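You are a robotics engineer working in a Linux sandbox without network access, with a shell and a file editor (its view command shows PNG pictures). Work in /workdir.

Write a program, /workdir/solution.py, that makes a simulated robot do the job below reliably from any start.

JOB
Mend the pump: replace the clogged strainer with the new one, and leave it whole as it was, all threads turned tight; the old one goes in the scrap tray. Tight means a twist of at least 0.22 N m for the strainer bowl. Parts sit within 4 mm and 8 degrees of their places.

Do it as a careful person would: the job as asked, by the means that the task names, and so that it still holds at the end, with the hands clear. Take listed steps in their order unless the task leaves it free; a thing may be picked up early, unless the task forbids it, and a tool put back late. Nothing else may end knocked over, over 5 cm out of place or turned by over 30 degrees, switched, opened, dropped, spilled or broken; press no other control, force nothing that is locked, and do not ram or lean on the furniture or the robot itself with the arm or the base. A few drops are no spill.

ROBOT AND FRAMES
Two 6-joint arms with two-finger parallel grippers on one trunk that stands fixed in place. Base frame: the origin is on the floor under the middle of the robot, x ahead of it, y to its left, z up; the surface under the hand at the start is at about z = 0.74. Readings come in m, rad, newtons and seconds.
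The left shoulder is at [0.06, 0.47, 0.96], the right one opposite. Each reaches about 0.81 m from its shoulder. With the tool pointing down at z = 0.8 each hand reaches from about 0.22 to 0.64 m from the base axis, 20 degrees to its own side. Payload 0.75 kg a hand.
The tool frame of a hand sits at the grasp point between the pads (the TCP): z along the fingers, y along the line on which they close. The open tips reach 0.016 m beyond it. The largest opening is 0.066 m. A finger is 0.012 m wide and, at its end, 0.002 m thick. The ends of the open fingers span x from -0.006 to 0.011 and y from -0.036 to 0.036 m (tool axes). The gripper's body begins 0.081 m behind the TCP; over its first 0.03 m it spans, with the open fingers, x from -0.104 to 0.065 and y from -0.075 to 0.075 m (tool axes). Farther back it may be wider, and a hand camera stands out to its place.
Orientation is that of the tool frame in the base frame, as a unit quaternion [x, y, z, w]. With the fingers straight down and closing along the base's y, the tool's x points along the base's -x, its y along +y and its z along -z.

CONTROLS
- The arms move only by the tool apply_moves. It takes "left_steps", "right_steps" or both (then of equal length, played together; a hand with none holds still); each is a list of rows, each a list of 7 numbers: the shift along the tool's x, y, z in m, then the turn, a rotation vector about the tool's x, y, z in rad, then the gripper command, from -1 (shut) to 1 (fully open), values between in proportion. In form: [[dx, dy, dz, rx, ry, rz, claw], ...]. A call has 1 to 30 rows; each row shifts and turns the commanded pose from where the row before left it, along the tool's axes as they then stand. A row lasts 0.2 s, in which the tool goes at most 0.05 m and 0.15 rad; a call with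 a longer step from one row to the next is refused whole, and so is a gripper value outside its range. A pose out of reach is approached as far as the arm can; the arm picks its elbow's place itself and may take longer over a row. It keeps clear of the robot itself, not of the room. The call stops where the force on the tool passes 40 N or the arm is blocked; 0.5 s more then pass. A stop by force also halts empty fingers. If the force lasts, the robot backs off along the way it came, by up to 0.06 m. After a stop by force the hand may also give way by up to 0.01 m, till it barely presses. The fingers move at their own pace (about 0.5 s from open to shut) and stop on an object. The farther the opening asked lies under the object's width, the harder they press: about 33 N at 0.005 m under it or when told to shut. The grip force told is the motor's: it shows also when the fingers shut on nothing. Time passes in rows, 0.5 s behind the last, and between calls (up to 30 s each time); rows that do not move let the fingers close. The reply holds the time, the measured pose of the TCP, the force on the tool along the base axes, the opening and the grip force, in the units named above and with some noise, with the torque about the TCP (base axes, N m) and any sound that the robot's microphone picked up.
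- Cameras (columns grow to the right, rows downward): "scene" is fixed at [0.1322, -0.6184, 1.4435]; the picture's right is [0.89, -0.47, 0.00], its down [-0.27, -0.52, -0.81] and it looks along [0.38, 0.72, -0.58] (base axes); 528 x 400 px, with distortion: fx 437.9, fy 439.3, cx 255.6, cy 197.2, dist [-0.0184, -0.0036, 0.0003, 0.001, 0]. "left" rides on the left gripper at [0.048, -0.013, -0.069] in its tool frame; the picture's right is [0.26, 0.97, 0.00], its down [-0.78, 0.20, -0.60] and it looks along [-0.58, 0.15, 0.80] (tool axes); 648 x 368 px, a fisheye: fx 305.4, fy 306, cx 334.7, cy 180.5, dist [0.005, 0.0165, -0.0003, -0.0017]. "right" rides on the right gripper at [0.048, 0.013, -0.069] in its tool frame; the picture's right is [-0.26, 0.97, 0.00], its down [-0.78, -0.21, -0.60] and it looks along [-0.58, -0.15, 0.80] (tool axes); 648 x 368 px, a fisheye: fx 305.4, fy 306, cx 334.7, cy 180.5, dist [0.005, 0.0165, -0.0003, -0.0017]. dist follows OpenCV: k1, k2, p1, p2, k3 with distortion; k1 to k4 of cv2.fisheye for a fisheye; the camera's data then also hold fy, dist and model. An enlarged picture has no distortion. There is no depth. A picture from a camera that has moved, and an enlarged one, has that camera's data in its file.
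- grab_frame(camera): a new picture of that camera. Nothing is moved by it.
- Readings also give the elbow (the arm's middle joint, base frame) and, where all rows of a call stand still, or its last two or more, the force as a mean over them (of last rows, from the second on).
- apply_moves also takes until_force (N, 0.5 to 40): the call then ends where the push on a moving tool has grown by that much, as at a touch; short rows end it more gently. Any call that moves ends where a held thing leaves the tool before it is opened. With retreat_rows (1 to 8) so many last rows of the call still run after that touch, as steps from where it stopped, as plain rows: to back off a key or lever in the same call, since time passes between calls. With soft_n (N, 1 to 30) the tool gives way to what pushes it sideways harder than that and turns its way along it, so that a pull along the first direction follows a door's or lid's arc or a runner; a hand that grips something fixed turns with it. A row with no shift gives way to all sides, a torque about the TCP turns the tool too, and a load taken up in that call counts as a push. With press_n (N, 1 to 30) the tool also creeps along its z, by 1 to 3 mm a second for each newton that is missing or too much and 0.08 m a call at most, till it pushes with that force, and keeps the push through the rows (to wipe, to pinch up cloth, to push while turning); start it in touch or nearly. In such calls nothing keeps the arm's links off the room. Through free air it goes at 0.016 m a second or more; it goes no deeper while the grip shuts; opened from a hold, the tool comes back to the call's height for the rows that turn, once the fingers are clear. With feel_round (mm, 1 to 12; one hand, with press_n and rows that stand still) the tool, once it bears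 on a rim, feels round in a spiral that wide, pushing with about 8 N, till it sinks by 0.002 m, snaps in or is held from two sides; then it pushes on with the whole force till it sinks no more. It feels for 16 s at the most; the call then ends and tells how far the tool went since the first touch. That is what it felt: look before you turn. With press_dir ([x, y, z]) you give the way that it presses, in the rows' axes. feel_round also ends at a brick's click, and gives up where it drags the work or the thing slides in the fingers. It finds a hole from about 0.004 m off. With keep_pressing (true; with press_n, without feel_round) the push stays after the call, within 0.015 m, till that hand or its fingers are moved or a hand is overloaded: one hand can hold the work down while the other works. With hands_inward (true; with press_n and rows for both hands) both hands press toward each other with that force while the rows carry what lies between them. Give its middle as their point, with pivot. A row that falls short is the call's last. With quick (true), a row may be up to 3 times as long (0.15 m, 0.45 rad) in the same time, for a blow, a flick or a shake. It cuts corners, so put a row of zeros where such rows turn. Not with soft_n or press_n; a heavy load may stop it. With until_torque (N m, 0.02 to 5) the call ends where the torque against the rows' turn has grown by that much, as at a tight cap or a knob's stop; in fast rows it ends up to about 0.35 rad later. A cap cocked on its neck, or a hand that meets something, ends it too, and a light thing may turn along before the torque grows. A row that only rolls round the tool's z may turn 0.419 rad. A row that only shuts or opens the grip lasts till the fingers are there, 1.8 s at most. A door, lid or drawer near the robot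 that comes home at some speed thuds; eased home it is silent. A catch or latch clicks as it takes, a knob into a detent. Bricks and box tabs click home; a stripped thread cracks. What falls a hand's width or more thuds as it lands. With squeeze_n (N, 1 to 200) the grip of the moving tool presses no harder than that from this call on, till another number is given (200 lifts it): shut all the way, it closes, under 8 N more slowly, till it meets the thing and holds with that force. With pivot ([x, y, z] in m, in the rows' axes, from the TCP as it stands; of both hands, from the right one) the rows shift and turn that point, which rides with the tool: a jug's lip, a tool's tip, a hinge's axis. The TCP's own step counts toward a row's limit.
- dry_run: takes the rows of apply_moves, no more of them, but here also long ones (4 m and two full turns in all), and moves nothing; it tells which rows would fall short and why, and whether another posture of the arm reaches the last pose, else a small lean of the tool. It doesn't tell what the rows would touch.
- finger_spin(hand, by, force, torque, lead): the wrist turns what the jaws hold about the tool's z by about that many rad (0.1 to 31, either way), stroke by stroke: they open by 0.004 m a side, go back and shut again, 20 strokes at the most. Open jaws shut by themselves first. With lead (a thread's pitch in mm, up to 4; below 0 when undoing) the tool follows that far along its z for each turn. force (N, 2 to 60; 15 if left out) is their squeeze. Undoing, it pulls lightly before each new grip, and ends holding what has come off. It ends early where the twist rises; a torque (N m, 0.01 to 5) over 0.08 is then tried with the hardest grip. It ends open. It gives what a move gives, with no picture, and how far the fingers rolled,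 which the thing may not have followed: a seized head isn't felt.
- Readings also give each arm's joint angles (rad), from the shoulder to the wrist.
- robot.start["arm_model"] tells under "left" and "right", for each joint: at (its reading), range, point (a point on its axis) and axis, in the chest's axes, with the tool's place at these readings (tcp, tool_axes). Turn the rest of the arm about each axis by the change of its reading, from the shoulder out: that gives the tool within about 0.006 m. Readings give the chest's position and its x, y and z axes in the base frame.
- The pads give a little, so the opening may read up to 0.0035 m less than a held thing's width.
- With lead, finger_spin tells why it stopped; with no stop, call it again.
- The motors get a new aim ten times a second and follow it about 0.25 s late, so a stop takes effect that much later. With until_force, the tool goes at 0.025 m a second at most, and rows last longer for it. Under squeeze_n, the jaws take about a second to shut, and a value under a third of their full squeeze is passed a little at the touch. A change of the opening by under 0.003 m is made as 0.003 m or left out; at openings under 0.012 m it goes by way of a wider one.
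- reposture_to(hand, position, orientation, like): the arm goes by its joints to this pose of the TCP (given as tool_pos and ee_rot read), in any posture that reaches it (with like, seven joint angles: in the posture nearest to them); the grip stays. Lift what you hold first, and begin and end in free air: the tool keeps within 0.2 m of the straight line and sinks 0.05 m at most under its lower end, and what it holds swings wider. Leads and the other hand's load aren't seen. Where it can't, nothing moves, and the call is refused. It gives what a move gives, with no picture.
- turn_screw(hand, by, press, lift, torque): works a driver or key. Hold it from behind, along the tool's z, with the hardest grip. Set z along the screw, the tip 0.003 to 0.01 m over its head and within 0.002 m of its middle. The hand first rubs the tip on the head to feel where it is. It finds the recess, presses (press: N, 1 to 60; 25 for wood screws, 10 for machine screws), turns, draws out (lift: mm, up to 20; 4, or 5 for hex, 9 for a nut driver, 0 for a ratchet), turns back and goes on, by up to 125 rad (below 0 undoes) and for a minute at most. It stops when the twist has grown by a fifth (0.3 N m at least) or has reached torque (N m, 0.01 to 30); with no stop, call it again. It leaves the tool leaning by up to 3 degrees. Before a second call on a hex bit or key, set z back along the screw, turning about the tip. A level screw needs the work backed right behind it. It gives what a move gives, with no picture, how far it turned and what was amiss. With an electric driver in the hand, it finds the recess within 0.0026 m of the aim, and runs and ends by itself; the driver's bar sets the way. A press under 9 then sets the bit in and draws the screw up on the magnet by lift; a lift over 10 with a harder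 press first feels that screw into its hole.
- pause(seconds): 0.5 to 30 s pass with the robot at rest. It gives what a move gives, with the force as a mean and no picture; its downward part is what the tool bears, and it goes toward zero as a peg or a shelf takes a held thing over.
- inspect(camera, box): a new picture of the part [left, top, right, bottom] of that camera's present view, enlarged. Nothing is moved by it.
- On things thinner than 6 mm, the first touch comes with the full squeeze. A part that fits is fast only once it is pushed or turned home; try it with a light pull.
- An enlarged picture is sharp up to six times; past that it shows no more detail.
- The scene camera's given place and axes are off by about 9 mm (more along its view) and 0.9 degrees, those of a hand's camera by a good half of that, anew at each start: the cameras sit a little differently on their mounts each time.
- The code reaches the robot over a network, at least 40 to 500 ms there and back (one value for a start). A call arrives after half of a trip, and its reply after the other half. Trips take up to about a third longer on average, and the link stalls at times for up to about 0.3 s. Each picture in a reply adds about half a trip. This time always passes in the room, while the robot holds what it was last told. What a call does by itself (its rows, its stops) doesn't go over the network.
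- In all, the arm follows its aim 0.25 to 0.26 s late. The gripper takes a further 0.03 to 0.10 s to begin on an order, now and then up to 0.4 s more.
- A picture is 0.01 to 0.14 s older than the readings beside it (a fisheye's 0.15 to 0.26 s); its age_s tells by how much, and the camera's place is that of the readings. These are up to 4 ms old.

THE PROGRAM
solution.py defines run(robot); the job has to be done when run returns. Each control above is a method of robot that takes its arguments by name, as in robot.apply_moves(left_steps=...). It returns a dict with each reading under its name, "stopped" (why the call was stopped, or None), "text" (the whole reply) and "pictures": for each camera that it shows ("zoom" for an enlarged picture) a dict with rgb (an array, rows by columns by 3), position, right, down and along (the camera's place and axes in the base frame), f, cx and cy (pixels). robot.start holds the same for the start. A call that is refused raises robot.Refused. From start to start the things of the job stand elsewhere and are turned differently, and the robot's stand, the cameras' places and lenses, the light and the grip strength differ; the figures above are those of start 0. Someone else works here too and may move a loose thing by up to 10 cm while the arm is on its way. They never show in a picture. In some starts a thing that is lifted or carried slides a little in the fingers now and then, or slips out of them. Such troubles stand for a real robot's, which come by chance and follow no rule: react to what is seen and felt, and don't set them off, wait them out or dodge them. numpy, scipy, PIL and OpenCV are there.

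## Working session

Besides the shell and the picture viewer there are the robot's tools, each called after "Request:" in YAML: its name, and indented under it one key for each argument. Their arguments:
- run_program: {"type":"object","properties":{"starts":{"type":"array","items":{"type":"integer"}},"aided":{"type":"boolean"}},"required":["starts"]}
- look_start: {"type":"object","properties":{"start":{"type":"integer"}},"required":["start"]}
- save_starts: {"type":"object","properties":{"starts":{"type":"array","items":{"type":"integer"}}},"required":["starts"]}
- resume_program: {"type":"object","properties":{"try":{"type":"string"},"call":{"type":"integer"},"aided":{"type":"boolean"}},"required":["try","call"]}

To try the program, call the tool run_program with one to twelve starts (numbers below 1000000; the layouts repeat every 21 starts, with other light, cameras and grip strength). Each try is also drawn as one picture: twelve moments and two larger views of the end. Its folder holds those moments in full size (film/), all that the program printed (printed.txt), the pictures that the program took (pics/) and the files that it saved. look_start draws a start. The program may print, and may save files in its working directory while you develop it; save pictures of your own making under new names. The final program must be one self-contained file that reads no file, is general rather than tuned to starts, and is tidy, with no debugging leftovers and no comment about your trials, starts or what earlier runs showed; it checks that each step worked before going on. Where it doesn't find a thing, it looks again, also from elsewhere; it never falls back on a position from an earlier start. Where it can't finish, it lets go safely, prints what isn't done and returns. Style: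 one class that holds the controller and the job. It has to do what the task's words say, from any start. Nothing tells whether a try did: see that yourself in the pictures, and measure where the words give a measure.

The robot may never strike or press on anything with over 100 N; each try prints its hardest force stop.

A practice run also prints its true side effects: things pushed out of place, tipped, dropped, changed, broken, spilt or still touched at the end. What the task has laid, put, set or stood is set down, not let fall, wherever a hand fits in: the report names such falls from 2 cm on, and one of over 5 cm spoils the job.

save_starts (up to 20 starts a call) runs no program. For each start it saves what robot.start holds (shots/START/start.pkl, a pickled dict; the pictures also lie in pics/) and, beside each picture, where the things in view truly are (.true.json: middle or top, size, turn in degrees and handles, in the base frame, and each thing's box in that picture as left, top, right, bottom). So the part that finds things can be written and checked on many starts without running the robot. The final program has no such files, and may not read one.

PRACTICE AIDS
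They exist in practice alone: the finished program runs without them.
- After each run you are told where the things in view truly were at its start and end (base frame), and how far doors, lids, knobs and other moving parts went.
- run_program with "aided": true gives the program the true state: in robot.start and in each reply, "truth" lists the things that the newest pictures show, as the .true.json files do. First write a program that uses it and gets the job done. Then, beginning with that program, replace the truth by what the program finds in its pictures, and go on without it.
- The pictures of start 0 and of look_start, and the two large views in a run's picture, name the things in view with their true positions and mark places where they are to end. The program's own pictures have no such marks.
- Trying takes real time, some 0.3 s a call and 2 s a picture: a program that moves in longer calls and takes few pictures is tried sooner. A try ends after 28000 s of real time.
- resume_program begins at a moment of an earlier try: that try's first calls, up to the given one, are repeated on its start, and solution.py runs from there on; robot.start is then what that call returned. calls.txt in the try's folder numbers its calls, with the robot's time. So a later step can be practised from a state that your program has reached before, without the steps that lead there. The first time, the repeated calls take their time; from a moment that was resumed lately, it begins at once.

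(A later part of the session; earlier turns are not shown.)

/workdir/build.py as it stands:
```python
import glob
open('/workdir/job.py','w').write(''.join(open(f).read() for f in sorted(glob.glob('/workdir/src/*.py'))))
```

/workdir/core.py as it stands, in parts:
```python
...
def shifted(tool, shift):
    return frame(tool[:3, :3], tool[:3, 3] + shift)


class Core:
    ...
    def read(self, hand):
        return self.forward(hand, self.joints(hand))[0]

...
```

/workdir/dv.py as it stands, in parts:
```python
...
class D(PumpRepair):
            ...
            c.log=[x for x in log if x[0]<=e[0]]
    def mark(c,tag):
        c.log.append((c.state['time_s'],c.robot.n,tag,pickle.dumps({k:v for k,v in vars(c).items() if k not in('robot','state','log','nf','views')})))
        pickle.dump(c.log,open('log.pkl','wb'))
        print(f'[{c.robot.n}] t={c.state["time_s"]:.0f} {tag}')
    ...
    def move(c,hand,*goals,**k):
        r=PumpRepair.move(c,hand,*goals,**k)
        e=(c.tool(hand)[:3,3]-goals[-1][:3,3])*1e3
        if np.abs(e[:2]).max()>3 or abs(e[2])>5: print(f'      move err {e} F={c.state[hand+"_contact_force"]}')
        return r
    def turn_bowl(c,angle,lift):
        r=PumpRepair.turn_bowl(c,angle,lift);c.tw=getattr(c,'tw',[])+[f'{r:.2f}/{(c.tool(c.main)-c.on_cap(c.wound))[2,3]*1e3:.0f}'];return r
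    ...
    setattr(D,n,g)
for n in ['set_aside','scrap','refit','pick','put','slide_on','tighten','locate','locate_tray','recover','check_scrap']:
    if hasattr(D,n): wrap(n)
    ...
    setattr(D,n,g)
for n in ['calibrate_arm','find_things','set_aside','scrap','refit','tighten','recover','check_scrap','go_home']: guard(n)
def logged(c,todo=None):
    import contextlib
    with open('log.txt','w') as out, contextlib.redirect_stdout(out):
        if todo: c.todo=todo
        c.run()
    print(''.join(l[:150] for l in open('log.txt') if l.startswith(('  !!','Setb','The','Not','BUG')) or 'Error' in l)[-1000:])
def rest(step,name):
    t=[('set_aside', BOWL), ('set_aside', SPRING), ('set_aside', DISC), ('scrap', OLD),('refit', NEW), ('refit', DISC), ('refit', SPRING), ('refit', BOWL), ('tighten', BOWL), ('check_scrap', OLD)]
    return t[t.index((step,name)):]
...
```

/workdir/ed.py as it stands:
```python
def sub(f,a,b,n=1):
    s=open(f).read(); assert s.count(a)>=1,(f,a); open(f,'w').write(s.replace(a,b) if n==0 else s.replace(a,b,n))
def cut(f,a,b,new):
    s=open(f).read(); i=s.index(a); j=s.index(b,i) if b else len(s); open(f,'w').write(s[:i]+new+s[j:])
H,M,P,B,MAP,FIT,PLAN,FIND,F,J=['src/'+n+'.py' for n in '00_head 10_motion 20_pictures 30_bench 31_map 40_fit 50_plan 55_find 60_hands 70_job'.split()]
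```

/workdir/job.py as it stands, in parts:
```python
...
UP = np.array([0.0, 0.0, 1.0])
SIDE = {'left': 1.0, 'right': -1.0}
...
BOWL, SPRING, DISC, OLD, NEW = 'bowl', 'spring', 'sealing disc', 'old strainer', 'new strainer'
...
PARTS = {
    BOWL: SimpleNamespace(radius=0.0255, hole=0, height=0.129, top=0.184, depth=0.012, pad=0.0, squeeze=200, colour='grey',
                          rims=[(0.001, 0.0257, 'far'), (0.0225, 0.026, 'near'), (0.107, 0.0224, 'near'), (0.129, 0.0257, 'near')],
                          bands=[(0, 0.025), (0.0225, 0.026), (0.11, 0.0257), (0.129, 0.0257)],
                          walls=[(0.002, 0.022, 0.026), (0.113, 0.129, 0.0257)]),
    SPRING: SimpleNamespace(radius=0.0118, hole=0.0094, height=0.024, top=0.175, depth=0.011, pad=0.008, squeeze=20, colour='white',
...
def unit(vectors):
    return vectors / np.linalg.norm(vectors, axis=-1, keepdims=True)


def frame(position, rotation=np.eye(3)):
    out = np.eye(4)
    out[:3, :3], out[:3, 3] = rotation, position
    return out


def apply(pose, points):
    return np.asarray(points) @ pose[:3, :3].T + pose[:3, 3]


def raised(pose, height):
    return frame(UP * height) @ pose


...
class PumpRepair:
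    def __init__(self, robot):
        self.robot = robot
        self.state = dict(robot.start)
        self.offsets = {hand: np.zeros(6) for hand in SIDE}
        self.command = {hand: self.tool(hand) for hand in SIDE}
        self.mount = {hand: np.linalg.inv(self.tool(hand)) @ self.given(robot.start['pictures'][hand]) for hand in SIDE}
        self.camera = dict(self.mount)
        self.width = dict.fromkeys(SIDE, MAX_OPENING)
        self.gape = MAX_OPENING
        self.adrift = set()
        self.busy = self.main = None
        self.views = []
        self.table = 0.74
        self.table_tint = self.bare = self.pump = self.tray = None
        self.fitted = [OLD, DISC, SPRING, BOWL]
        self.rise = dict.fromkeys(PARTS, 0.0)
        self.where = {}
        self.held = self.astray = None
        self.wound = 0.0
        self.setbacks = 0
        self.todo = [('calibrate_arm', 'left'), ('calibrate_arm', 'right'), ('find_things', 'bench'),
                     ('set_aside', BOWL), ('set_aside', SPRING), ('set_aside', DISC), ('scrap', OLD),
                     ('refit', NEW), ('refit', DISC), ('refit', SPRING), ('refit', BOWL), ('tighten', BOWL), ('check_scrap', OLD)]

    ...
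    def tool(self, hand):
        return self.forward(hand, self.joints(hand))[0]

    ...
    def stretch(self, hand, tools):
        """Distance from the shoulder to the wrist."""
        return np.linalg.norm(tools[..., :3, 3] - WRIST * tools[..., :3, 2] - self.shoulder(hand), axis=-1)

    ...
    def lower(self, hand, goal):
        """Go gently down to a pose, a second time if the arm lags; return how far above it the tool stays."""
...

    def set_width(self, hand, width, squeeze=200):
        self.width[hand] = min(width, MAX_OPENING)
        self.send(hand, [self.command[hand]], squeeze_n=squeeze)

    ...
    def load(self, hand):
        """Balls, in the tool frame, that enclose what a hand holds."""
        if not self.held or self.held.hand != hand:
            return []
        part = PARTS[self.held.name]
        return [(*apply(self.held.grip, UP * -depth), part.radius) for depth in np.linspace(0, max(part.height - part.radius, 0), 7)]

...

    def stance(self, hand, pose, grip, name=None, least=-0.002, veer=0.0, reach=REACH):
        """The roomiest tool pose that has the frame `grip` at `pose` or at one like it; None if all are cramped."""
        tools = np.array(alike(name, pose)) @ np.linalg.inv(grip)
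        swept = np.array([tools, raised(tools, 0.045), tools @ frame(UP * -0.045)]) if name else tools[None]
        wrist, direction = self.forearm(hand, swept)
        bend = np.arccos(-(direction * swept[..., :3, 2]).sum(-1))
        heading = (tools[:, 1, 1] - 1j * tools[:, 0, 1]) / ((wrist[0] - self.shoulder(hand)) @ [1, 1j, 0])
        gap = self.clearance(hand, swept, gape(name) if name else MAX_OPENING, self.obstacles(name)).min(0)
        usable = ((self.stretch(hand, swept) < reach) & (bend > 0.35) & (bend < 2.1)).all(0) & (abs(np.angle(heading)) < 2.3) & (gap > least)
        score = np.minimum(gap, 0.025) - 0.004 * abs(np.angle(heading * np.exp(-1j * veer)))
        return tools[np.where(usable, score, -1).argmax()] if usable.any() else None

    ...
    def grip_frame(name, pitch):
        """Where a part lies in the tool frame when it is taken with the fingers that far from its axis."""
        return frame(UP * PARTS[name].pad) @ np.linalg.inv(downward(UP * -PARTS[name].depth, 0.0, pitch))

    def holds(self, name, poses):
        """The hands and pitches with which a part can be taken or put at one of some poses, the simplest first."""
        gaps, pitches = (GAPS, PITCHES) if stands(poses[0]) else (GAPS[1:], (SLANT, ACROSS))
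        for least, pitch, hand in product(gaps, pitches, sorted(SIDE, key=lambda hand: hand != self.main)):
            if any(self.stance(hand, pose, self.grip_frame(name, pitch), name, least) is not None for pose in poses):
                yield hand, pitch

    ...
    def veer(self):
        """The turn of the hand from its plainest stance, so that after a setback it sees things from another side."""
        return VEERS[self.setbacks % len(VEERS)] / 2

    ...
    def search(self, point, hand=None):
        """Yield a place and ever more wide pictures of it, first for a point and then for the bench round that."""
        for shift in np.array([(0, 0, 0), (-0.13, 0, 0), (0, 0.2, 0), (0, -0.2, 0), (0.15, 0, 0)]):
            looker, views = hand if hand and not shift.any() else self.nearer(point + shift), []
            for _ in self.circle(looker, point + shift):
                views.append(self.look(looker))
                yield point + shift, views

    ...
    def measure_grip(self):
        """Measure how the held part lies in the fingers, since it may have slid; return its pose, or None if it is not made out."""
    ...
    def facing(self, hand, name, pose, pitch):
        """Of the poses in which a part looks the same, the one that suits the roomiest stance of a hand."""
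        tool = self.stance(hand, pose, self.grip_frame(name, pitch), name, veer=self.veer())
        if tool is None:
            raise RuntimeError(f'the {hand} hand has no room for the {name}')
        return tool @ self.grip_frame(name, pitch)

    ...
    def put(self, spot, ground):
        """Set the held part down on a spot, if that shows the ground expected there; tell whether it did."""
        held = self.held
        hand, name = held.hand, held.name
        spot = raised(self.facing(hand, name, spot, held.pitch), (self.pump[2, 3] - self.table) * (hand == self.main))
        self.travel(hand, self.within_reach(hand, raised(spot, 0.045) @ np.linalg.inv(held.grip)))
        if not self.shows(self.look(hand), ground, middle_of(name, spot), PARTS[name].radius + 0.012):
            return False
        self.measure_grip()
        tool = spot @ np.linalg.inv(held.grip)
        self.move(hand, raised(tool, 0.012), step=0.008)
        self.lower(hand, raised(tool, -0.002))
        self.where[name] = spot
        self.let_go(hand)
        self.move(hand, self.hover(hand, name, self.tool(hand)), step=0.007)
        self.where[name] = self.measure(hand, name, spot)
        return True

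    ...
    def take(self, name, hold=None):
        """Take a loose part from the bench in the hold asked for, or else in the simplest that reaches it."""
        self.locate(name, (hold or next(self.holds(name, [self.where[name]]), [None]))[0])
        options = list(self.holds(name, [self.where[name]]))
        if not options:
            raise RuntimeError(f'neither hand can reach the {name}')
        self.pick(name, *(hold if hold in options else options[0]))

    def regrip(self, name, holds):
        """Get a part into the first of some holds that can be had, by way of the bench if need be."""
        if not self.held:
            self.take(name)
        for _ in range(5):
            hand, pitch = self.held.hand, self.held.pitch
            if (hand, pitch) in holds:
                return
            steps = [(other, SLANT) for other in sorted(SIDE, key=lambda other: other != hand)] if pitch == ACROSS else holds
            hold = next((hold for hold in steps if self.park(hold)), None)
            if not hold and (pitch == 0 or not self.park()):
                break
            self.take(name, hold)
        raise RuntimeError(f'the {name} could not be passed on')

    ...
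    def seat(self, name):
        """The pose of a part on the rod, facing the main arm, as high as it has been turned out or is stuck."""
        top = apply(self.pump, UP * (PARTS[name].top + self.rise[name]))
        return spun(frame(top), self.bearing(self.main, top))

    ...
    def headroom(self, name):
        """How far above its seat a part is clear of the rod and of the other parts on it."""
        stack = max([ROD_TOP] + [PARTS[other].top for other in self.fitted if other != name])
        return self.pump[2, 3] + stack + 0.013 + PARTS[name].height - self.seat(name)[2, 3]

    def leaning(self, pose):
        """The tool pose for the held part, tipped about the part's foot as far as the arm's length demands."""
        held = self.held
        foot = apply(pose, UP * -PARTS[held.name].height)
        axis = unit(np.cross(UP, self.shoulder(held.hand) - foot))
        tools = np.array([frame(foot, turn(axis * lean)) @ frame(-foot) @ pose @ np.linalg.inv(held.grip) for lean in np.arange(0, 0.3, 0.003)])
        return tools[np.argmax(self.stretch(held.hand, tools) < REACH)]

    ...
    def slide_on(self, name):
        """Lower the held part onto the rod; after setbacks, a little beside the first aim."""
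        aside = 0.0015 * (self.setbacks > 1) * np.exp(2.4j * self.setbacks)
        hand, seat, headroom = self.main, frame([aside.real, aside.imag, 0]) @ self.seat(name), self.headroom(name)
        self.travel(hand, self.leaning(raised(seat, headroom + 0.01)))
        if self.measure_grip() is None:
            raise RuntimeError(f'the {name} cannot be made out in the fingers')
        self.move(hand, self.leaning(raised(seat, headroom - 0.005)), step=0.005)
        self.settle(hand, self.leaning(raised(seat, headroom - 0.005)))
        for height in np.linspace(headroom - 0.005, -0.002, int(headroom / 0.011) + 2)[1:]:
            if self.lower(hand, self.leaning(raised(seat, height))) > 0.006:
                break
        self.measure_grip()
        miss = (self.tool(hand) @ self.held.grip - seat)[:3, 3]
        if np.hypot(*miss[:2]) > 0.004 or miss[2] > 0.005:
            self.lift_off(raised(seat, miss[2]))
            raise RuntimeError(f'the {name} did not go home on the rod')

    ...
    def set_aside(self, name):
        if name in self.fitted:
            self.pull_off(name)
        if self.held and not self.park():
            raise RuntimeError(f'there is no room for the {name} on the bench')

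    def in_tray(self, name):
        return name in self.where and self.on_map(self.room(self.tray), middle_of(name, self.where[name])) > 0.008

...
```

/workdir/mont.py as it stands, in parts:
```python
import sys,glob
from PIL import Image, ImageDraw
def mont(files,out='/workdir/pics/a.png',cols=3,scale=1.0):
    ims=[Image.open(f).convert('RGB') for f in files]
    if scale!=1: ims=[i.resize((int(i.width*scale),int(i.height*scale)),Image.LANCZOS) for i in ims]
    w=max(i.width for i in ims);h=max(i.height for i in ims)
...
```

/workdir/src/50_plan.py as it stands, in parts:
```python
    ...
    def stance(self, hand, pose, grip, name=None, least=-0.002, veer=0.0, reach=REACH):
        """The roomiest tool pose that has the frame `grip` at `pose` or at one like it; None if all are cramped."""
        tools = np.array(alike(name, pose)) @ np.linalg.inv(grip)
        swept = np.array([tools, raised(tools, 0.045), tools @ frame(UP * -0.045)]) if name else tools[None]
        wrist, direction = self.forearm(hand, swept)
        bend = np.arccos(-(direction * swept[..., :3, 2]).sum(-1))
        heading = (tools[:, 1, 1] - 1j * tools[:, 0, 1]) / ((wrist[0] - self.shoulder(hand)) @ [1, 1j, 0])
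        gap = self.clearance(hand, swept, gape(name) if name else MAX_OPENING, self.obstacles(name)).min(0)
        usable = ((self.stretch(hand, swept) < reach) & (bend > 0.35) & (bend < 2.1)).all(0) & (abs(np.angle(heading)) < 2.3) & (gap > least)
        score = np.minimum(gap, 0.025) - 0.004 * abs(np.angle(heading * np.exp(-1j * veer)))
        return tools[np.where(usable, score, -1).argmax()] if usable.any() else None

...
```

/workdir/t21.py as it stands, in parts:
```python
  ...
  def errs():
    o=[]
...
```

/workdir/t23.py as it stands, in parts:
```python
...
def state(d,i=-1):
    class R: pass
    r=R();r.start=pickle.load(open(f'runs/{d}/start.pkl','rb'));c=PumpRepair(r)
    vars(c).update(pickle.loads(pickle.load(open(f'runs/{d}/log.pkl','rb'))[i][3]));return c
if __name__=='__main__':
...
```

View /workdir/pics/a.png

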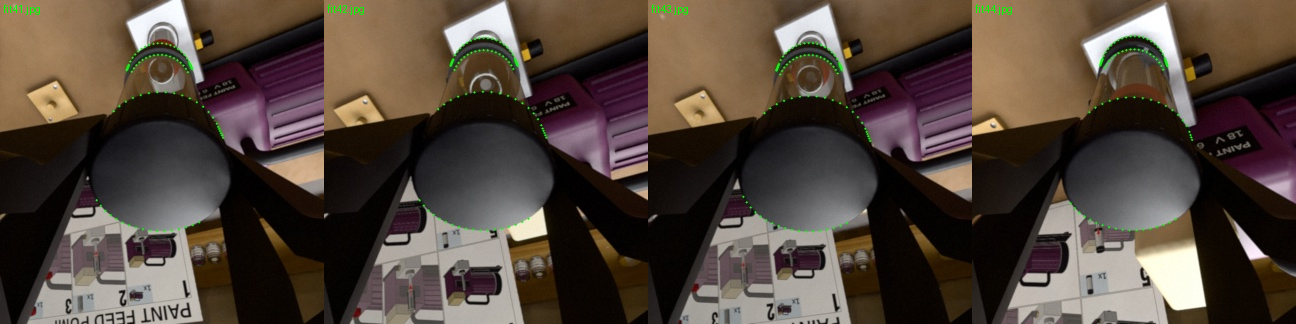

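```bash
cd /workdir && cp -r src src_bak2 && cat > e3.py <<'E'
from ed import *
sub(H,"        self.held = self.astray = None\n","        self.held = self.astray = None\n        self.shifted = set()\n")
sub(F,"""        if not options:
            raise RuntimeError(f'neither hand can reach the {name}')
""","""        if not options:
            self.make_room(name)
            raise RuntimeError(f'neither hand can reach the {name}')
""")
sub(F,"""    def regrip(self""","""    def make_room(self, name):
        \"\"\"Plan to move the nearest loose neighbour of a part away first, unless that one has been moved before.\"\"\"
        gaps = {other: np.linalg.norm((pose - self.where[name])[:2, 3]) for other, pose in self.where.items()
                if other not in (name, *self.shifted) and not self.in_tray(other)}
        other = min(gaps, key=gaps.get, default=None)
        if other and gaps[other] < 0.18:
            self.shifted.add(other)
            self.todo.insert(0, ('move_away', other))

    def regrip(self""")
sub(J,"""    def in_tray(self""","""    def move_away(self, name):
        if not self.held:
            self.take(name)
        self.set_aside(name)

    def in_tray(self""")
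sub(PLAN,"""if any(self.stance(hand, pose, self.grip_frame(name, pitch), name, least) is not None for pose in poses):""",
"""if any(self.stance(hand, pose, self.grip_frame(name, pitch), name, least - self.daring()) is not None for pose in poses):""")
sub(PLAN,"""    def holds(self""","""    def daring(self):
        \"\"\"How much of the spare room in the hand's outline is given up after repeated setbacks.\"\"\"
        return 0.002 * max(self.setbacks - 2, 0)

    def holds(self""")
sub(F,"""name, veer=self.veer())""","""name, -0.002 - self.daring(), self.veer())""")
sub(PLAN,"least=-0.002, veer","least=0.0, veer")
E
python3 e3.py && grep -n "stance(" src/*.py | cut -c1-200; python3 build.py; cat dev_all.py; cat dev_drop.py
```

```text
src/41_lying.py:43:        cells = cells[self.distance(np.c_[cells, np.full(len(cells), self.table + 0.01)], self.obstacles(name)) > 0.005]
src/50_plan.py:25:    def distance(points, boxes):
src/50_plan.py:55:        return (np.minimum(floor, self.distance(centres, boxes)) - radii).min(-1)
src/50_plan.py:57:    def stance(self, hand, pose, grip, name=None, least=0.0, veer=0.0, reach=REACH):
src/50_plan.py:82:            if any(self.stance(hand, pose, self.grip_frame(name, pitch), name, least - self.daring()) is not None for pose in poses):
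src/50_plan.py:103:                if all(self.stance(hand, pose, self.grip_frame(name, pitch), name, least + 0.003, reach=REACH - 0.012) is not None
src/55_find.py:17:                tool = self.stance(hand, frame(point), sight, least=0.04, veer=veer + self.veer())
src/60_hands.py:39:        tool = self.stance(hand, pose, self.grip_frame(name, pitch), name, -0.002 - self.daring(), self.veer())
src/70_job.py:53:        spot = next(spot for least in GAPS for spot in spots if self.stance(hand, spot, grip, name, least) is not None)
import sys,io,contextlib
sys.path.insert(0,'/workdir')
from dv import *
def run(robot):
    out=open('log.txt','w')
    with contextlib.redirect_stdout(out):
        c=D(robot)
        try: c.run()
        except Exception: traceback.print_exc(file=sys.stdout)
        print('END',c.todo)
    out.close()
    print(''.join(l[:170] for l in open('log.txt') if l.startswith(('  !!','Setb','The bowl','END','Run','Not','BUG')) or 'Error' in l)[-900:])
import sys,io,contextlib
sys.path.insert(0,'/workdir')
from dv import *
def run(robot):
    c=D(robot,open('/workdir/which').read().strip());rng=np.random.default_rng(int(c.state['time_s']));out=[]
    for name in (NEW,SPRING,DISC,BOWL):
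      try:
        c.take(name);h=c.held.hand;p=PARTS[name]
        spot=c.free_spot(name,[(h,0.0)])
        tool=c.facing(h,name,spot,0.0)@frame([0,0,0.09],turn(UP*rng.uniform(-1,1))@turn([0,-0.6 if name!=DISC else -0.9,0]))@np.linalg.inv(c.held.grip)
        c.travel(h,c.within_reach(h,tool));c.let_go(h);c.robot.pause(seconds=3)
        last=np.r_[c.tool(h)[:2,3],c.table+0.03];c.where[name]=frame(last)
        views=[c.overview(h,last,v) for v in (0,0.8,-0.8)]
        t=c.robot.truth[TRUE[name]];print(name,last,t['centre'],t['tilt'],t['yaw'])
        pickle.dump(([c.pack(v) for v in views],name,last,dict(c.robot.truth),{k:v for k,v in vars(c).items() if k not in('robot','state','log')}),open(f'drop_{name[:3]}.pkl','wb'))
        c.where[name]=frame(np.r_[t['centre'][:2],0.79]);c.mark('dropped '+name)
      except Exception as e: print(name,'failed',e)
```

```bash
cd /workdir && cp src_bak2/50_plan.py src/50_plan.py && cat > e3.py <<'E'
from ed import *
sub(F,"""name, -0.002 - self.daring(), self.veer())""","""name, veer=self.veer())""")
sub(PLAN,"""        usable = ((self.stretch(hand, swept) < reach)""","""        least -= 0.002 * max(self.setbacks - 2, 0)
        usable = ((self.stretch(hand, swept) < reach)""")
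sub(PLAN,"""None if all are cramped.\"\"\"""","""None if all are cramped.

        The hand's outline has some room to spare, which is given up after repeated setbacks.\"\"\"""")
sub('dv.py',"['set_aside','scrap',","['move_away','set_aside','scrap',")
sub('dv.py',"['calibrate_arm',","['move_away','calibrate_arm',")
sub('dv.py',"""    def mark(c""","""            if not hasattr(c,'shifted'): c.shifted=set()
    def mark(c""")
E
python3 e3.py && python3 build.py && sed -n 20,34p runs/037_start1/log.txt | cut -c1-150; cat > solution.py <<'E'
import sys
sys.path.insert(0,'/workdir')
from dv import *
def run(robot):
    c=D(robot,'037_start1');c.setbacks=0
    logged(c,rest('scrap',OLD))
E
```

```text
    fit#8 sealing disc q=1.00 c=0.97 d=[ 1.4  1.  -0.6] [-0. -0.] true[-0.8 -0.2  0.8] tilt 0
[194] t=565 scrap old strainer
    fit#9 old strainer q=0.92 c=0.96 d=[ 0.1  0.7 -0.6] [-0. -0.] true[-1.9 -0.2  0.8] tilt 0
[202] t=588 put [0.272, 0.056, 0.81] bench
    fit#10 old strainer q=0.98 c=0.95 d=[-0.5  0.3  0.7] [-0.3  0.1] true[-2.9  0.8  0.6] tilt 0
    fit#11 old strainer q=0.95 c=0.97 d=[ 2.4  0.1 -0. ] [-0. -0.] true[-1.8  1.   0.8] tilt 0
[214] t=612 locate old strainer right
    top old strainer [271.23  51.98 810.  ] 0.87 n=1
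[222] t=646 pick old strainer right 0.0
    fit#12 old strainer q=0.94 c=0.97 d=[0.1 0.7 0.3] [-0. -0.] true[-4.4 -0.6  0.3] tilt 0
  !! call 229 t=662.9 apply_moves stopped in row 9 (right hand): the held thing left the tool; the commanded pose is now the measured one
Setback: the old strainer slipped out of the fingers.
[230] t=664 recover 
[232] t=668 locate old strainer
    top old strainer [276.28 -23.96 810.  ] 0.36 n=2
```

Request:
resume_program:
  try: "037_start1"
  call: 254
  aided: true

```text
start 1: the program ran to its end; ended at 1800 s after 414 calls; force stops 0; side effects: none; picture: runs/038_start1/film.png
truly, at the start (base frame, m): new strainer middle [0.355, -0.013, 0.775], turned -108.0 degrees; sealing disc middle [0.42, 0.2, 0.885], turned -90.0 degrees; strainer bowl middle [0.42, 0.2, 0.86], turned -90.0 degrees; clogged strainer middle [0.42, 0.2, 0.844], turned -90.0 degrees; scrap top [0.369, -0.157, 0.744], turned -69.0 degrees; scrap tray middle [0.369, -0.157, 0.755], turned -69.0 degrees; paint feed pump middle [0.497, 0.315, 0.835], turned -90.0 degrees
truly, at the end (base frame, m): new strainer middle [0.421, 0.199, 0.844], turned -82.0 degrees; sealing disc middle [0.421, 0.199, 0.885], turned -87.0 degrees; strainer bowl middle [0.42, 0.2, 0.86], turned -19.0 degrees; clogged strainer middle [0.374, -0.165, 0.779], turned 115.0 degrees; scrap top [0.369, -0.157, 0.744], turned -69.0 degrees; paint feed pump middle [0.497, 0.315, 0.835], turned -90.0 degrees
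resume 743.7 744.1 locate old strainer None
Setback: neither hand can reach the old strainer.
Setback: the bowl did not go home on the rod.
Setback: the bowl did not go home on the rod.
The bowl is tight with 0.45 N m and stands 0.9 mm over its seat.
The pump is mended and the old strainer is in the scrap tray.
```

```bash
cd /workdir && cat runs/038_start1/log.txt | cut -c1-150 | head -120
```

```text
[254] t=744 scrap old strainer
[254] t=744 locate old strainer None
    top old strainer [275.28  -7.96 810.  ] 0.41 n=1
    top old strainer [277.28  -7.96 810.  ] 0.31 n=2
    top old strainer [277.28  -6.96 810.  ] 0.26 n=3
    lying old strainer 0.74 [290.28 -13.96 755.  ] head 108 ([0.294, -0.013, 0.755], -164.0, 90)
    lying old strainer 0.82 [289.28 -13.96 755.  ] head 107 ([0.294, -0.013, 0.755], -164.0, 90)
Setback: neither hand can reach the old strainer.
[276] t=816 recover 
[277] t=819 move_away new strainer
[277] t=819 locate new strainer left
    top new strainer [352. -13. 810.] 0.91 n=1
[285] t=854 pick new strainer left 0.0
    fit#0 new strainer q=0.97 c=0.97 d=[-0.7  0.7  1.9] [-0.  0.] true[-3.2  1.   1.9] tilt 0
[293] t=872 set_aside new strainer
[293] t=872 put [0.336, 0.12, 0.81] bench
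    fit#1 new strainer q=0.98 c=0.95 d=[0.4 0.1 0.7] [-0.1 -0.3] true[-2.4  0.7  1. ] tilt 1
    fit#2 new strainer q=0.99 c=0.97 d=[ 2.8 -1.4  0.5] [-0.  0.] true[-2.3  0.3  1.3] tilt 0
[305] t=894 scrap old strainer
[305] t=894 locate old strainer right
    top old strainer [285.28 -42.96 810.  ] 0.39 n=1
    top old strainer [277.28  -7.96 810.  ] 0.31 n=2
    top old strainer [277.28  -7.96 810.  ] 0.26 n=3
    lying old strainer 0.74 [289.28 -13.96 755.  ] head 106 ([0.294, -0.013, 0.755], -164.0, 90)
    lying old strainer 0.82 [289.28 -13.96 755.  ] head 106 ([0.294, -0.013, 0.755], -164.0, 90)
[326] t=965 pick old strainer right -1.5707963267948966
    fit#3 old strainer q=0.99 c=0.97 d=[-0.  -0.1  0.2] [-0.1 -0.4] true[  5.1 -34.7 -20. ] tilt 90
[336] t=990 put [0.29, 0.026, 0.755] bench
    fit#4 old strainer q=0.95 c=0.95 d=[ 0.4 -0.4 -2.3] [-0.1 -0.4] true[ 26.3 -18.4 -20.5] tilt 90
    fit#5 old strainer q=0.91 c=0.97 d=[-0.1  0.8  2.5] [-0.1  0.1] true[ 26.1 -18.4 -18.1] tilt 90
[347] t=1010 locate old strainer right
    top old strainer [296.81   1.15 810.  ] 0.43 n=1
    top old strainer [304.81  -2.85 810.  ] 0.37 n=2
    top old strainer [304.81  -0.85 810.  ] 0.34 n=3
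    lying old strainer 0.77 [320.81   6.15 755.  ] head 150 ([0.326, 0.007, 0.755], -120.0, 90)
    lying old strainer 0.86 [321.81   7.15 755.  ] head 149 ([0.326, 0.007, 0.755], -120.0, 90)
[366] t=1063 pick old strainer right -0.75
    fit#6 old strainer q=0.97 c=0.97 d=[-0.1  0.4  0. ] [-0.1 -0.8] true[ 25.6 -18.3 -18.1] tilt 90
[378] t=1097 put [0.32, 0.008, 0.81] bench
    fit#7 old strainer q=0.99 c=0.95 d=[ 1.5 -0.1 -2.3] [2.  0.1] true[-3.7  0.1  0.6] tilt 2
    fit#8 old strainer q=0.96 c=0.97 d=[2.6 4.1 0.6] [0. 0.] true[-4.7  0.3  0.6] tilt 0
[390] t=1121 locate old strainer right
    top old strainer [324.31   9.26 810.  ] 0.88 n=1
[394] t=1133 pick old strainer right 0.0
    fit#9 old strainer q=0.99 c=0.97 d=[-0.1  0.4 -0.1] [-0. -0.] true[-5.1 -0.6 -0.1] tilt 0
[404] t=1154 put [0.368, -0.168, 0.814] red
    fit#10 old strainer q=1.00 c=0.95 d=[ 0.7 -0.4  0.3] [-0.3 -0.4] true[-4.  -1.1 -1.2] tilt 0
    fit#11 old strainer q=0.99 c=0.97 d=[ 2.3  1.  -0.6] [-0. -0.] true[-4.9 -0.8 -0.6] tilt 0
[416] t=1178 refit new strainer
[416] t=1178 locate new strainer left
    top new strainer [335.75 119.33 818.  ] 0.91 n=1
[422] t=1203 pick new strainer left 0.0
    fit#12 new strainer q=0.89 c=0.97 d=[ 3.4  1.1 -6.4] [-0. -0.] true[-1.6 -0.   1.6] tilt 0
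[429] t=1220 slide_on new strainer
    fit#13 new strainer q=0.97 c=0.95 d=[-0.1  0.3  0.6] [-0.3  0. ] true[-2.9 -0.   1. ] tilt 1
    fit#14 new strainer q=0.94 c=0.65 d=[-0.1  0.3 -0. ] [-0.1 -0.1] true[-2.2  0.   1.2] tilt 0
    fit#15 new strainer q=0.94 c=0.94 d=[ 0.5 -0.   0.4] [-0.  0.] true[-2.5  0.4  1.2] tilt 0
[453] t=1268 refit sealing disc
[453] t=1268 locate sealing disc left
    top sealing disc [304.2  247.82 752.  ] 0.84 n=1
[456] t=1278 pick sealing disc left 0.0
    fit#16 sealing disc q=0.99 c=0.97 d=[1.1 0.8 0.8] [-0. -0.] true[-0.8 -0.1  0.8] tilt 0
      move err [ 0.99 -3.41 -1.09] F=[3.6, -3.4, -2.1]
[466] t=1301 slide_on sealing disc
    fit#17 sealing disc q=0.99 c=0.66 d=[-0.8  0.4  0.8] [-0.4 -0. ] true[-2.4 -0.2  0.8] tilt 0
    fit#18 sealing disc q=1.00 c=0.76 d=[ 0.   0.3 -0.1] [-0.3 -0. ] true[-2.1 -0.1  1.2] tilt 0
    fit#19 sealing disc q=1.00 c=0.93 d=[ 0.7 -0.2  0.6] [-0. -0.] true[-2.4  0.2  1.3] tilt 0
[482] t=1333 refit spring
[482] t=1333 locate spring left
    top spring [366.01 439.27 764.  ] 0.83 n=1
[486] t=1345 pick spring left 0.0
    fit#20 spring q=0.85 c=0.58 d=[ 0.8  1.  -3.7] [0. 0.] true[-1.2  0.5 -3.7] tilt 0
[497] t=1371 slide_on spring
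    fit#21 spring q=0.93 c=0.72 d=[-0.   0.   0.7] [-0.4 -0. ] true[-2.  -0.1 -0.3] tilt 1
    fit#22 spring q=1.00 c=0.62 d=[ 0.4  0.8 -0.5] [ 0.8 -0. ] true[-1.4 -0.7 -1. ] tilt 2
    fit#23 spring q=0.84 c=0.73 d=[ 0.8 -0.7 -0. ] [-0.  0.] true[-1.7 -0.2  0.8] tilt 0
[512] t=1404 refit bowl
[512] t=1404 locate bowl left
    top bowl [381.94 329.26 869.  ] 0.72 n=1
[515] t=1413 pick bowl left 0.0
    fit#24 bowl q=0.88 c=0.97 d=[-0.1 -0.1  0.5] [-0.  0.] true[-1.1  0.2  0.5] tilt 0
[523] t=1432 slide_on bowl
    fit#25 bowl q=0.78 c=0.97 d=[-1.3 -1.2 -6.4] [-0.3 -0.1] true[-4.2  0.7  7.2] tilt 1
    fit#26 bowl q=0.95 c=0.97 d=[0.6 0.1 0.7] [0.2 0.3] true[-1.9  0.7  1.2] tilt 1
      move err [ 2.02 -1.86  7.72] F=[6.6, -3.6, 12.0]
      move err [ 2.27 -2.05  8.49] F=[0.2, 0.1, 8.3]
    fit#27 bowl q=0.92 c=0.97 d=[0.3 0.  0. ] [1.5 0.1] true[-2.  -0.   1.2] tilt 0
Setback: the bowl did not go home on the rod.
[544] t=1483 recover 
[545] t=1486 refit bowl
[545] t=1486 slide_on bowl
    fit#28 bowl q=0.99 c=0.97 d=[-0.1  0.3  0.1] [0.  0.1] true[-3.3  1.3  1.6] tilt 0
      move err [ 2.15 -2.08  7.44] F=[6.8, -4.7, 10.5]
      move err [ 2.18 -2.11  8.83] F=[2.0, -0.2, 5.7]
    fit#29 bowl q=0.92 c=0.97 d=[0.3 0.3 0. ] [1.6 0. ] true[-1.6  0.1  1.1] tilt 1
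Setback: the bowl did not go home on the rod.
[566] t=1531 recover 
[567] t=1534 refit bowl
[567] t=1534 slide_on bowl
    fit#30 bowl q=0.93 c=0.97 d=[-0.   0.4  0.1] [0. 0.] true[-2.2  1.2  1.6] tilt 0
    fit#31 bowl q=0.93 c=0.97 d=[-0.4  0.2 -0.1] [-0.1  0.1] true[-2.  -0.2  1.4] tilt 0
    fit#32 bowl q=0.94 c=0.97 d=[0.7 1.8 1.2] [ 0. -0.] true[-1.4 -2.1  2.1] tilt 0
[593] t=1585 tighten bowl
    fit#33 bowl q=0.90 c=0.97 d=[-0.3  0.1  0.5] [-0.  0.] true[-2.1 -0.   1.4] tilt 0
    tw 0.11/1 0.12/1 0.05/1 -0.04/0 0.10/0 0.06/0 0.08/0 0.10/-0 -0.07/0 0.01/-0 -0.01/0 0.06/0 0.07/0 -0.01/-0 0.06/0 0.07/-1 0.11/-1 0.09/-1 0.05/-1
    fit#34 bowl q=0.91 c=0.97 d=[0.8 2.4 0.9] [ 0. -0.] true[-1.6 -2.5  1.7] tilt 0
The bowl is tight with 0.45 N m and stands 0.9 mm over its seat.
[653] t=1748 check_scrap old strainer
[653] t=1748 locate_tray 
[663] t=1782 locate old strainer
    top old strainer [ 370.1  -165.78  810.  ] 0.88 n=1
[666] t=1789 scrap old strainer
The pump is mended and the old strainer is in the scrap tray.
```

```bash
cd /workdir && python3 mont.py 3 1.3 runs/038_start1/fit2[6-9].jpg runs/038_start1/fit3[01].jpg; cat t11.py | head -20; cat > t26.py <<'E'
import pickle,glob,sys,numpy as np
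sys.path.insert(0,'/workdir')
from job import *
np.set_printoptions(precision=1,suppress=True,linewidth=200)
for f in sys.argv[1:]:
    v,name,pose,reach,spread,r,t=pickle.load(open(f,'rb'))
    print(f[-20:],name,r[0][:3,3]*1e3,np.degrees(r[0][:2,2]),t and (t['centre'],t['foot_top_z'],t['tilt']))
E
python3 t26.py runs/038_start1/fit{19,23,26,27,28,29,30,31}.pkl runs/037_start15/fit4[1-4].pkl; grep -c "did not go home" runs/03*/log.txt | grep -v ":0"
```

```text
import sys,glob,pickle
from dv import *
def loadfit(f):
    v,name,pose,reach,spread,r,t=pickle.load(open(f,'rb'));v.rgb=cv2.imdecode(v.rgb,1);v.cache={};return v,name,pose,reach,spread,r,t
c=PumpRepair.__new__(PumpRepair)
if __name__=='__main__':
  fits=[(f,loadfit(f)) for f in sorted(glob.glob('runs/027_start*/fit*.pkl'))]
  def err(p,t): return (p[:3,3]-np.r_[t['centre'][:2],t['foot_top_z'][1]])*1e3
  ref=[(f.split('/')[1],x[5][0][:3,3],err(x[5][0],x[6]),x[0].hand) for f,x in fits if x[1] in(DISC,OLD,NEW) and x[5][1]>0.6]
  def rel(f,v,p,t):
    R=[r for r in ref if r[0]==f.split('/')[1] and r[3]==v.hand];w=np.array([np.exp(-np.linalg.norm(r[1]-p[:3,3])/0.03) for r in R]);return err(p,t)-w@np.array([r[2] for r in R])/w.sum()
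  for rims in ([(0.001,0.0252,'far'),(0.022,0.0255,'near'),(0.129,0.026,'near')],[(0.001,0.0256,'far'),(0.022,0.0259,'near'),(0.129,0.026,'near')],[(0.001,0.0256,'far'),(0.023,0.0259,'near'),(0.129,0.0255,'near')],[(0.001,0.0257,'far'),(0.022,0.026,'near'),(0.129,0.025,'near')]):
    PARTS[BOWL].rims=rims;PARTS[BOWL].walls[0]=(0.002,0.022,rims[1][1]);PARTS[BOWL].walls[1]=(0.113,0.129,rims[2][1]);o={0:[],1:[]}
    for f,(v,name,pose,reach,spread,r,t) in fits:
        if name==BOWL:
            p,q,_=c.fit(v,name,pose,reach,spread);e=rel(f,v,p,t);e[:3]=v.tool[:3,:3].T@e;o[int(reach[4]>0)].append([*e,q])
    print(rims);[print('  ',k,np.mean(x,0),np.std(x,0)) for k,x in o.items()]
  o={0:[],1:[]}
  for f,(v,name,pose,reach,spread,r,t) in fits:
    if name==SPRING:
038_start1/fit19.pkl sealing disc [418.6 199.2 892.3] [-0.  0.] ([0.421, 0.199, 0.885], [0.879, 0.891], 0)
038_start1/fit23.pkl spring [418.3 198.8 915.8] [-0.  0.] ([0.42, 0.199, 0.903], [0.891, 0.915], 0)
038_start1/fit26.pkl bowl [ 419.1  198.7 1055.2] [0.4 0.4] ([0.421, 0.198, 0.989], [0.925, 1.054], 1)
038_start1/fit27.pkl bowl [420.  197.  939.2] [0.2 0. ] ([0.422, 0.197, 0.873], [0.809, 0.938], 0)
038_start1/fit28.pkl bowl [ 418.7  199.3 1069.6] [-0.2  0.4] ([0.422, 0.198, 1.004], [0.939, 1.068], 0)
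038_start1/fit29.pkl bowl [420.4 197.1 939.1] [ 0.3 -0.1] ([0.422, 0.197, 0.873], [0.809, 0.938], 1)
038_start1/fit30.pkl bowl [ 418.8  197.2 1067.6] [0.  0.3] ([0.421, 0.196, 1.002], [0.937, 1.066], 0)
038_start1/fit31.pkl bowl [418.  199.8 934.4] [-0.   0.1] ([0.42, 0.2, 0.869], [0.804, 0.933], 0)
37_start15/fit41.pkl bowl [ 475.5  153.3 1066.1] [-2.5  2.2] ([0.465, 0.151, 1.005], [0.938, 1.071], 4)
37_start15/fit42.pkl bowl [ 480.9  149.6 1016.6] [0.1 0.1] ([0.468, 0.149, 0.955], [0.891, 1.02], 0)
37_start15/fit43.pkl bowl [ 479.   151.4 1051.8] [-0.1  0.7] ([0.466, 0.151, 0.99], [0.926, 1.055], 1)
37_start15/fit44.pkl bowl [483.1 146.5 935.1] [ 1.2 -0.2] ([0.469, 0.147, 0.874], [0.809, 0.939], 1)
runs/032_start13/log.txt:1
runs/032_start7/log.txt:1
runs/037_start15/log.txt:1
runs/038_start1/log.txt:2
```

View /workdir/pics/a.png

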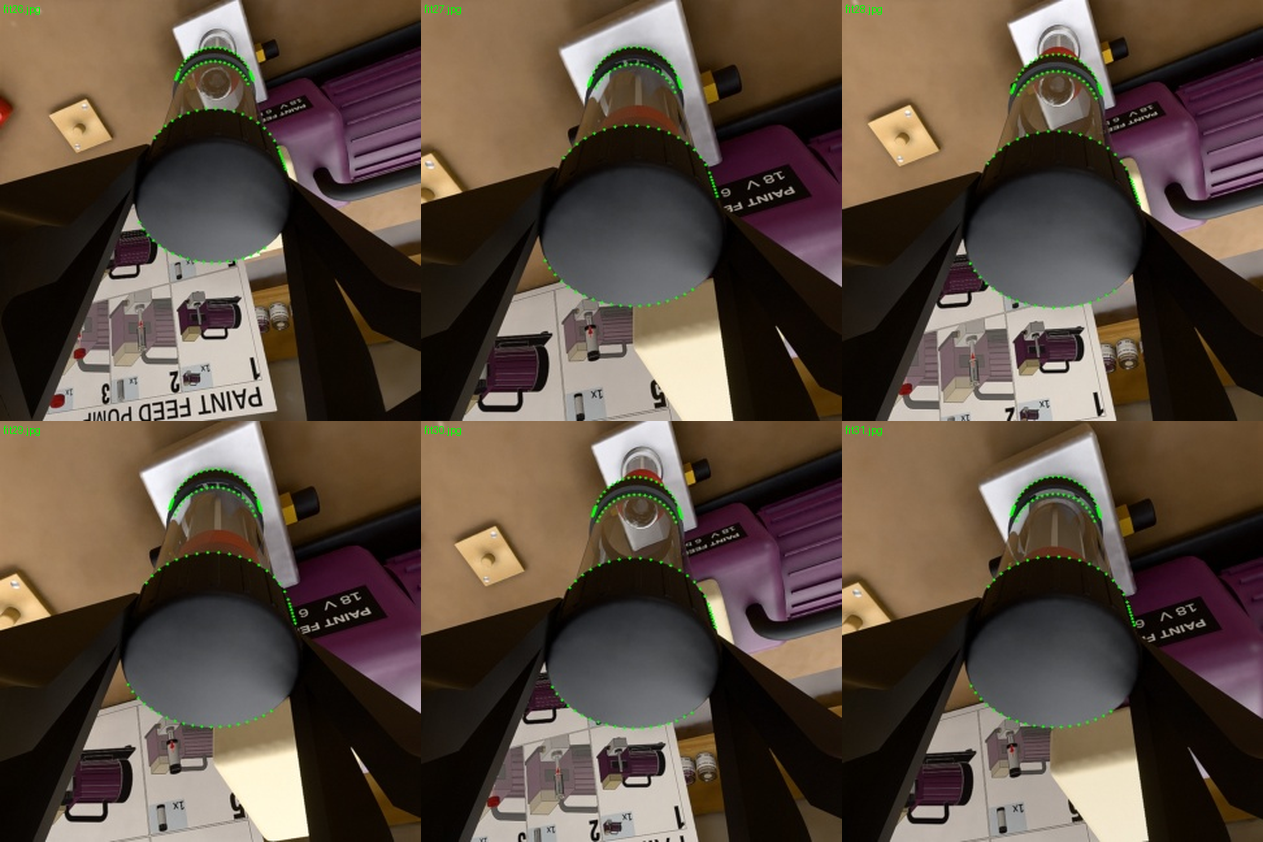

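```bash
cd /workdir && cat > t27.py <<'E'
import pickle,glob,sys,re,numpy as np
sys.path.insert(0,'/workdir')
from job import *
np.set_printoptions(precision=1,suppress=True,linewidth=200)
for d in sorted(glob.glob(sys.argv[1])):
    try: L=open(d+'/log.txt').read().split('\n')
    except: continue
    for i,l in enumerate(L):
        if 'slide_on bowl' in l:
            fs=[];errs=[]
            for m in L[i+1:]:
                if m.startswith('['): break
                x=re.search(r'fit#(\d+)',m)
                if x: fs.append(pickle.load(open(f'{d}/fit{int(x[1]):02d}.pkl','rb')))
                if 'move err' in m: errs.append(m)
            held=[f for f in fs if f[3][4]>0]
            if len(held)<2: continue
            log=pickle.load(open(d+'/log.pkl','rb'));n=int(l[1:l.index(']')]);st=pickle.loads([e for e in log if e[1]==n][-1][3])
            t=held[-1][6];r=held[-1][5][0];v=held[-1][0]
            rod=st['pump'][:3,3];sh=np.array([0.06,0.47*SIDE[st['main']]]);u=unit(rod[:2]-sh);R=np.array([u,[-u[1],u[0]]])
            foot=apply(r,UP*-0.129)
            print(d[5:],'foot z',t['foot_top_z'][0],'top miss',R@(r[:2,3]-rod[:2])*1e3,'foot miss',R@(foot[:2]-rod[:2])*1e3,'z',round((r[2,3]-rod[2]-0.193)*1e3,1),'reach',round(np.linalg.norm(rod[:2]-sh),3),len(errs))
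E
python3 t27.py 'runs/03[2-8]_start*'
```

```text
032_start13 foot z 0.89 top miss [2.9 0.6] foot miss [-4.   0.1] z 87.5 reach 0.398 2
032_start13 foot z 0.804 top miss [-0.2 -0.1] foot miss [-0.2 -0.2] z 0.2 reach 0.398 0
032_start14 foot z 0.804 top miss [-0.1 -0.1] foot miss [-0.1 -0.1] z 0.1 reach 0.526 0
032_start7 foot z 0.89 top miss [-0.6 -0.4] foot miss [23.2  0.5] z 83.3 reach 0.445 2
032_start7 foot z 0.804 top miss [-0.4 -0.2] foot miss [-0.5 -0.4] z 0.4 reach 0.445 0
036_start5 foot z 0.804 top miss [-0.2 -0.6] foot miss [-0.1 -0.2] z 0.9 reach 0.444 0
037_start15 foot z 0.891 top miss [-1.  -1.5] foot miss [-1.1 -1.8] z 87.1 reach 0.53 2
037_start15 foot z 0.809 top miss [ 2.7 -2.7] foot miss [ 0.2 -3.9] z 5.5 reach 0.53 9
037_start16 foot z 0.804 top miss [-0.2  0.1] foot miss [-0.2 -0.3] z 0.3 reach 0.45 1
037_start17 foot z 0.804 top miss [-0.2  0. ] foot miss [-0.3 -0.4] z 0.5 reach 0.495 0
037_start18 foot z 0.804 top miss [-0.1  0.1] foot miss [ 0.3 -0.4] z 0.6 reach 0.513 3
037_start19 foot z 0.804 top miss [-0.2  0. ] foot miss [-0.4  0.2] z 0.4 reach 0.522 0
037_start6 foot z 0.804 top miss [-0.7  0.6] foot miss [-0.3 -0.2] z 0.8 reach 0.447 0
038_start1 foot z 0.809 top miss [ 3.2 -1.1] foot miss [ 2.9 -1.4] z 5.4 reach 0.449 2
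038_start1 foot z 0.809 top miss [ 3.4 -0.8] foot miss [ 2.8 -0.9] z 5.3 reach 0.449 2
038_start1 foot z 0.804 top miss [-0.1  0. ] foot miss [ 0.1 -0.1] z 0.6 reach 0.449 0
```

```bash
cd /workdir && cat > e3.py <<'E'
from ed import *
cut(F,"""        for height in np.linspace(headroom - 0.005, -0.002""","""        self.measure_grip()
        miss = (self.tool(hand) @ self.held.grip - seat)""","""        for height in np.linspace(headroom - 0.005, -0.002, int(headroom / 0.011) + 2)[1:]:
            if not self.ease_down(hand, self.leaning(raised(seat, height))):
                break
""")
sub(M,"""    def set_width(self""","""    def ease_down(self, hand, goal):
        \"\"\"Lower to a pose; where the tool catches, lift it, correct its drift and try again. Tell whether it got there.\"\"\"
        trim = np.zeros(3)
        for _ in range(2):
            if self.lower(hand, frame(trim) @ goal) < 0.0055:
                return True
            miss = (self.tool(hand) - goal)[:3, 3]
            trim[:2] -= 0.7 * np.clip(miss[:2], -0.003, 0.003)
            self.move(hand, frame(trim) @ raised(goal, miss[2] + 0.005), step=0.003)
        return self.lower(hand, frame(trim) @ goal) < 0.006

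    def set_width(self""")
sub('dv.py',"""    def turn_bowl(c""","""    def lower(c,hand,goal):
        r=PumpRepair.lower(c,hand,goal)
        if r>0.004: print(f'      lag {r*1e3:.1f}')
        return r
    def turn_bowl(c""")
E
python3 e3.py && python3 build.py && cat > solution.py <<'E'
import sys
sys.path.insert(0,'/workdir')
from dv import *
def run(robot):
    c=D(robot,'038_start1');c.setbacks=0
    logged(c,rest('refit',BOWL)[:2])
E
```

```text
(no output)
```

Request:
resume_program:
  try: "038_start1"
  call: 523
  aided: true

```text
start 1: the program ran to its end; ended at 1681 s after 95 calls; force stops 0; side effects: none; picture: runs/039_start1/film.png
truly, at the start (base frame, m): new strainer middle [0.355, -0.013, 0.775], turned -108.0 degrees; sealing disc middle [0.42, 0.2, 0.885], turned -90.0 degrees; strainer bowl middle [0.42, 0.2, 0.86], turned -90.0 degrees; clogged strainer middle [0.42, 0.2, 0.844], turned -90.0 degrees; scrap top [0.369, -0.157, 0.744], turned -69.0 degrees; scrap tray middle [0.369, -0.157, 0.755], turned -69.0 degrees; paint feed pump middle [0.497, 0.315, 0.835], turned -90.0 degrees
truly, at the end (base frame, m): new strainer middle [0.421, 0.199, 0.844], turned -83.0 degrees; sealing disc middle [0.421, 0.199, 0.885], turned -85.0 degrees; strainer bowl middle [0.42, 0.2, 0.86], turned -17.0 degrees; clogged strainer middle [0.374, -0.166, 0.779], turned 115.0 degrees; scrap top [0.369, -0.157, 0.744], turned -69.0 degrees; paint feed pump middle [0.497, 0.315, 0.835], turned -90.0 degrees
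resume 1432.4 1432.7 slide_on bowl
The bowl is tight with 0.42 N m and stands 1.1 mm over its seat.
The pump is mended and the old strainer is in the scrap tray.
```

```bash
cd /workdir && cut -c1-150 runs/039_start1/log.txt
```

```text
[523] t=1433 refit bowl
[523] t=1433 slide_on bowl
    fit#0 bowl q=0.97 c=0.97 d=[-0.2  0.1  0.7] [-0.2 -0.1] true[-3.3  0.9  1.6] tilt 0
      move err [ 1.82 -2.18  7.78] F=[6.5, -3.9, 11.8]
    fit#1 bowl q=0.99 c=0.97 d=[-1.1  0.1 -0.2] [0.3 0.1] true[-2.  -0.1  1.3] tilt 0
    fit#2 bowl q=0.89 c=0.97 d=[0.8 1.8 1.4] [ 0.  -0.1] true[-1.5 -2.2  2.3] tilt 0
[552] t=1496 tighten bowl
    fit#3 bowl q=0.92 c=0.97 d=[-0.2  0.2  0.7] [-0.  0.] true[-1.9 -0.   1.6] tilt 0
    tw 0.12/1 0.00/1 0.05/1 0.04/0 0.03/1 0.07/0 0.02/0 0.01/-1 0.05/-1 0.02/-0 -0.02/-1 0.00/-0 -0.05/-1 -0.02/-0 0.04/-0 0.13/-1 0.05/-1 0.07/-0 0.0
    fit#4 bowl q=0.96 c=0.97 d=[0.8 2.5 1.1] [ 0. -0.] true[-1.5 -2.6  1.8] tilt 0
The bowl is tight with 0.42 N m and stands 1.1 mm over its seat.
The pump is mended and the old strainer is in the scrap tray.
```

```bash
cd /workdir && cat > dev_rod.py <<'E'
import sys,io,contextlib
sys.path.insert(0,'/workdir')
from dv import *
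class X(D):
    def drop(c):
        h=c.held.hand;n=c.held.name;print('  INJECT drop',n)
        c.set_width(h,c.gape);c.robot.pause(seconds=1);c.set_width(h,0.0,PARTS[n].squeeze)
    def lift_off(c,pose):
        n=c.held.name
        if ('off',n) not in c.did and not c.setbacks:
            c.did.add(('off',n));rise=c.seat(n)[2,3]+c.headroom(n)-pose[2,3];s=c.rng.uniform(0.5,1.0);print('  share',s)
            c.move(c.main,*[c.leaning(raised(pose,h)) for h in np.linspace(0,rise*s,5)[1:]],step=0.006);c.drop()
        return D.lift_off(c,pose)
    def ease_down(c,hand,goal):
        n=c.held.name
        if ('on',n) not in c.did and c.rng.uniform()<0.6:
            c.did.add(('on',n));c.drop()
        return D.ease_down(c,hand,goal)
def run(robot):
    out=open('log.txt','w',buffering=1)
    with contextlib.redirect_stdout(out):
        c=X(robot);c.did=set();c.rng=np.random.default_rng(int(robot.start['left_tool_pos'][0]*1e4))
        c.run()
    print(''.join(l[:110] for l in open('log.txt') if l.startswith(('  INJ','Setb','The ','Not','BUG')) or 'Error' in l)[-1500:])
E
cp dev_rod.py solution.py
```

```text
(no output)
```

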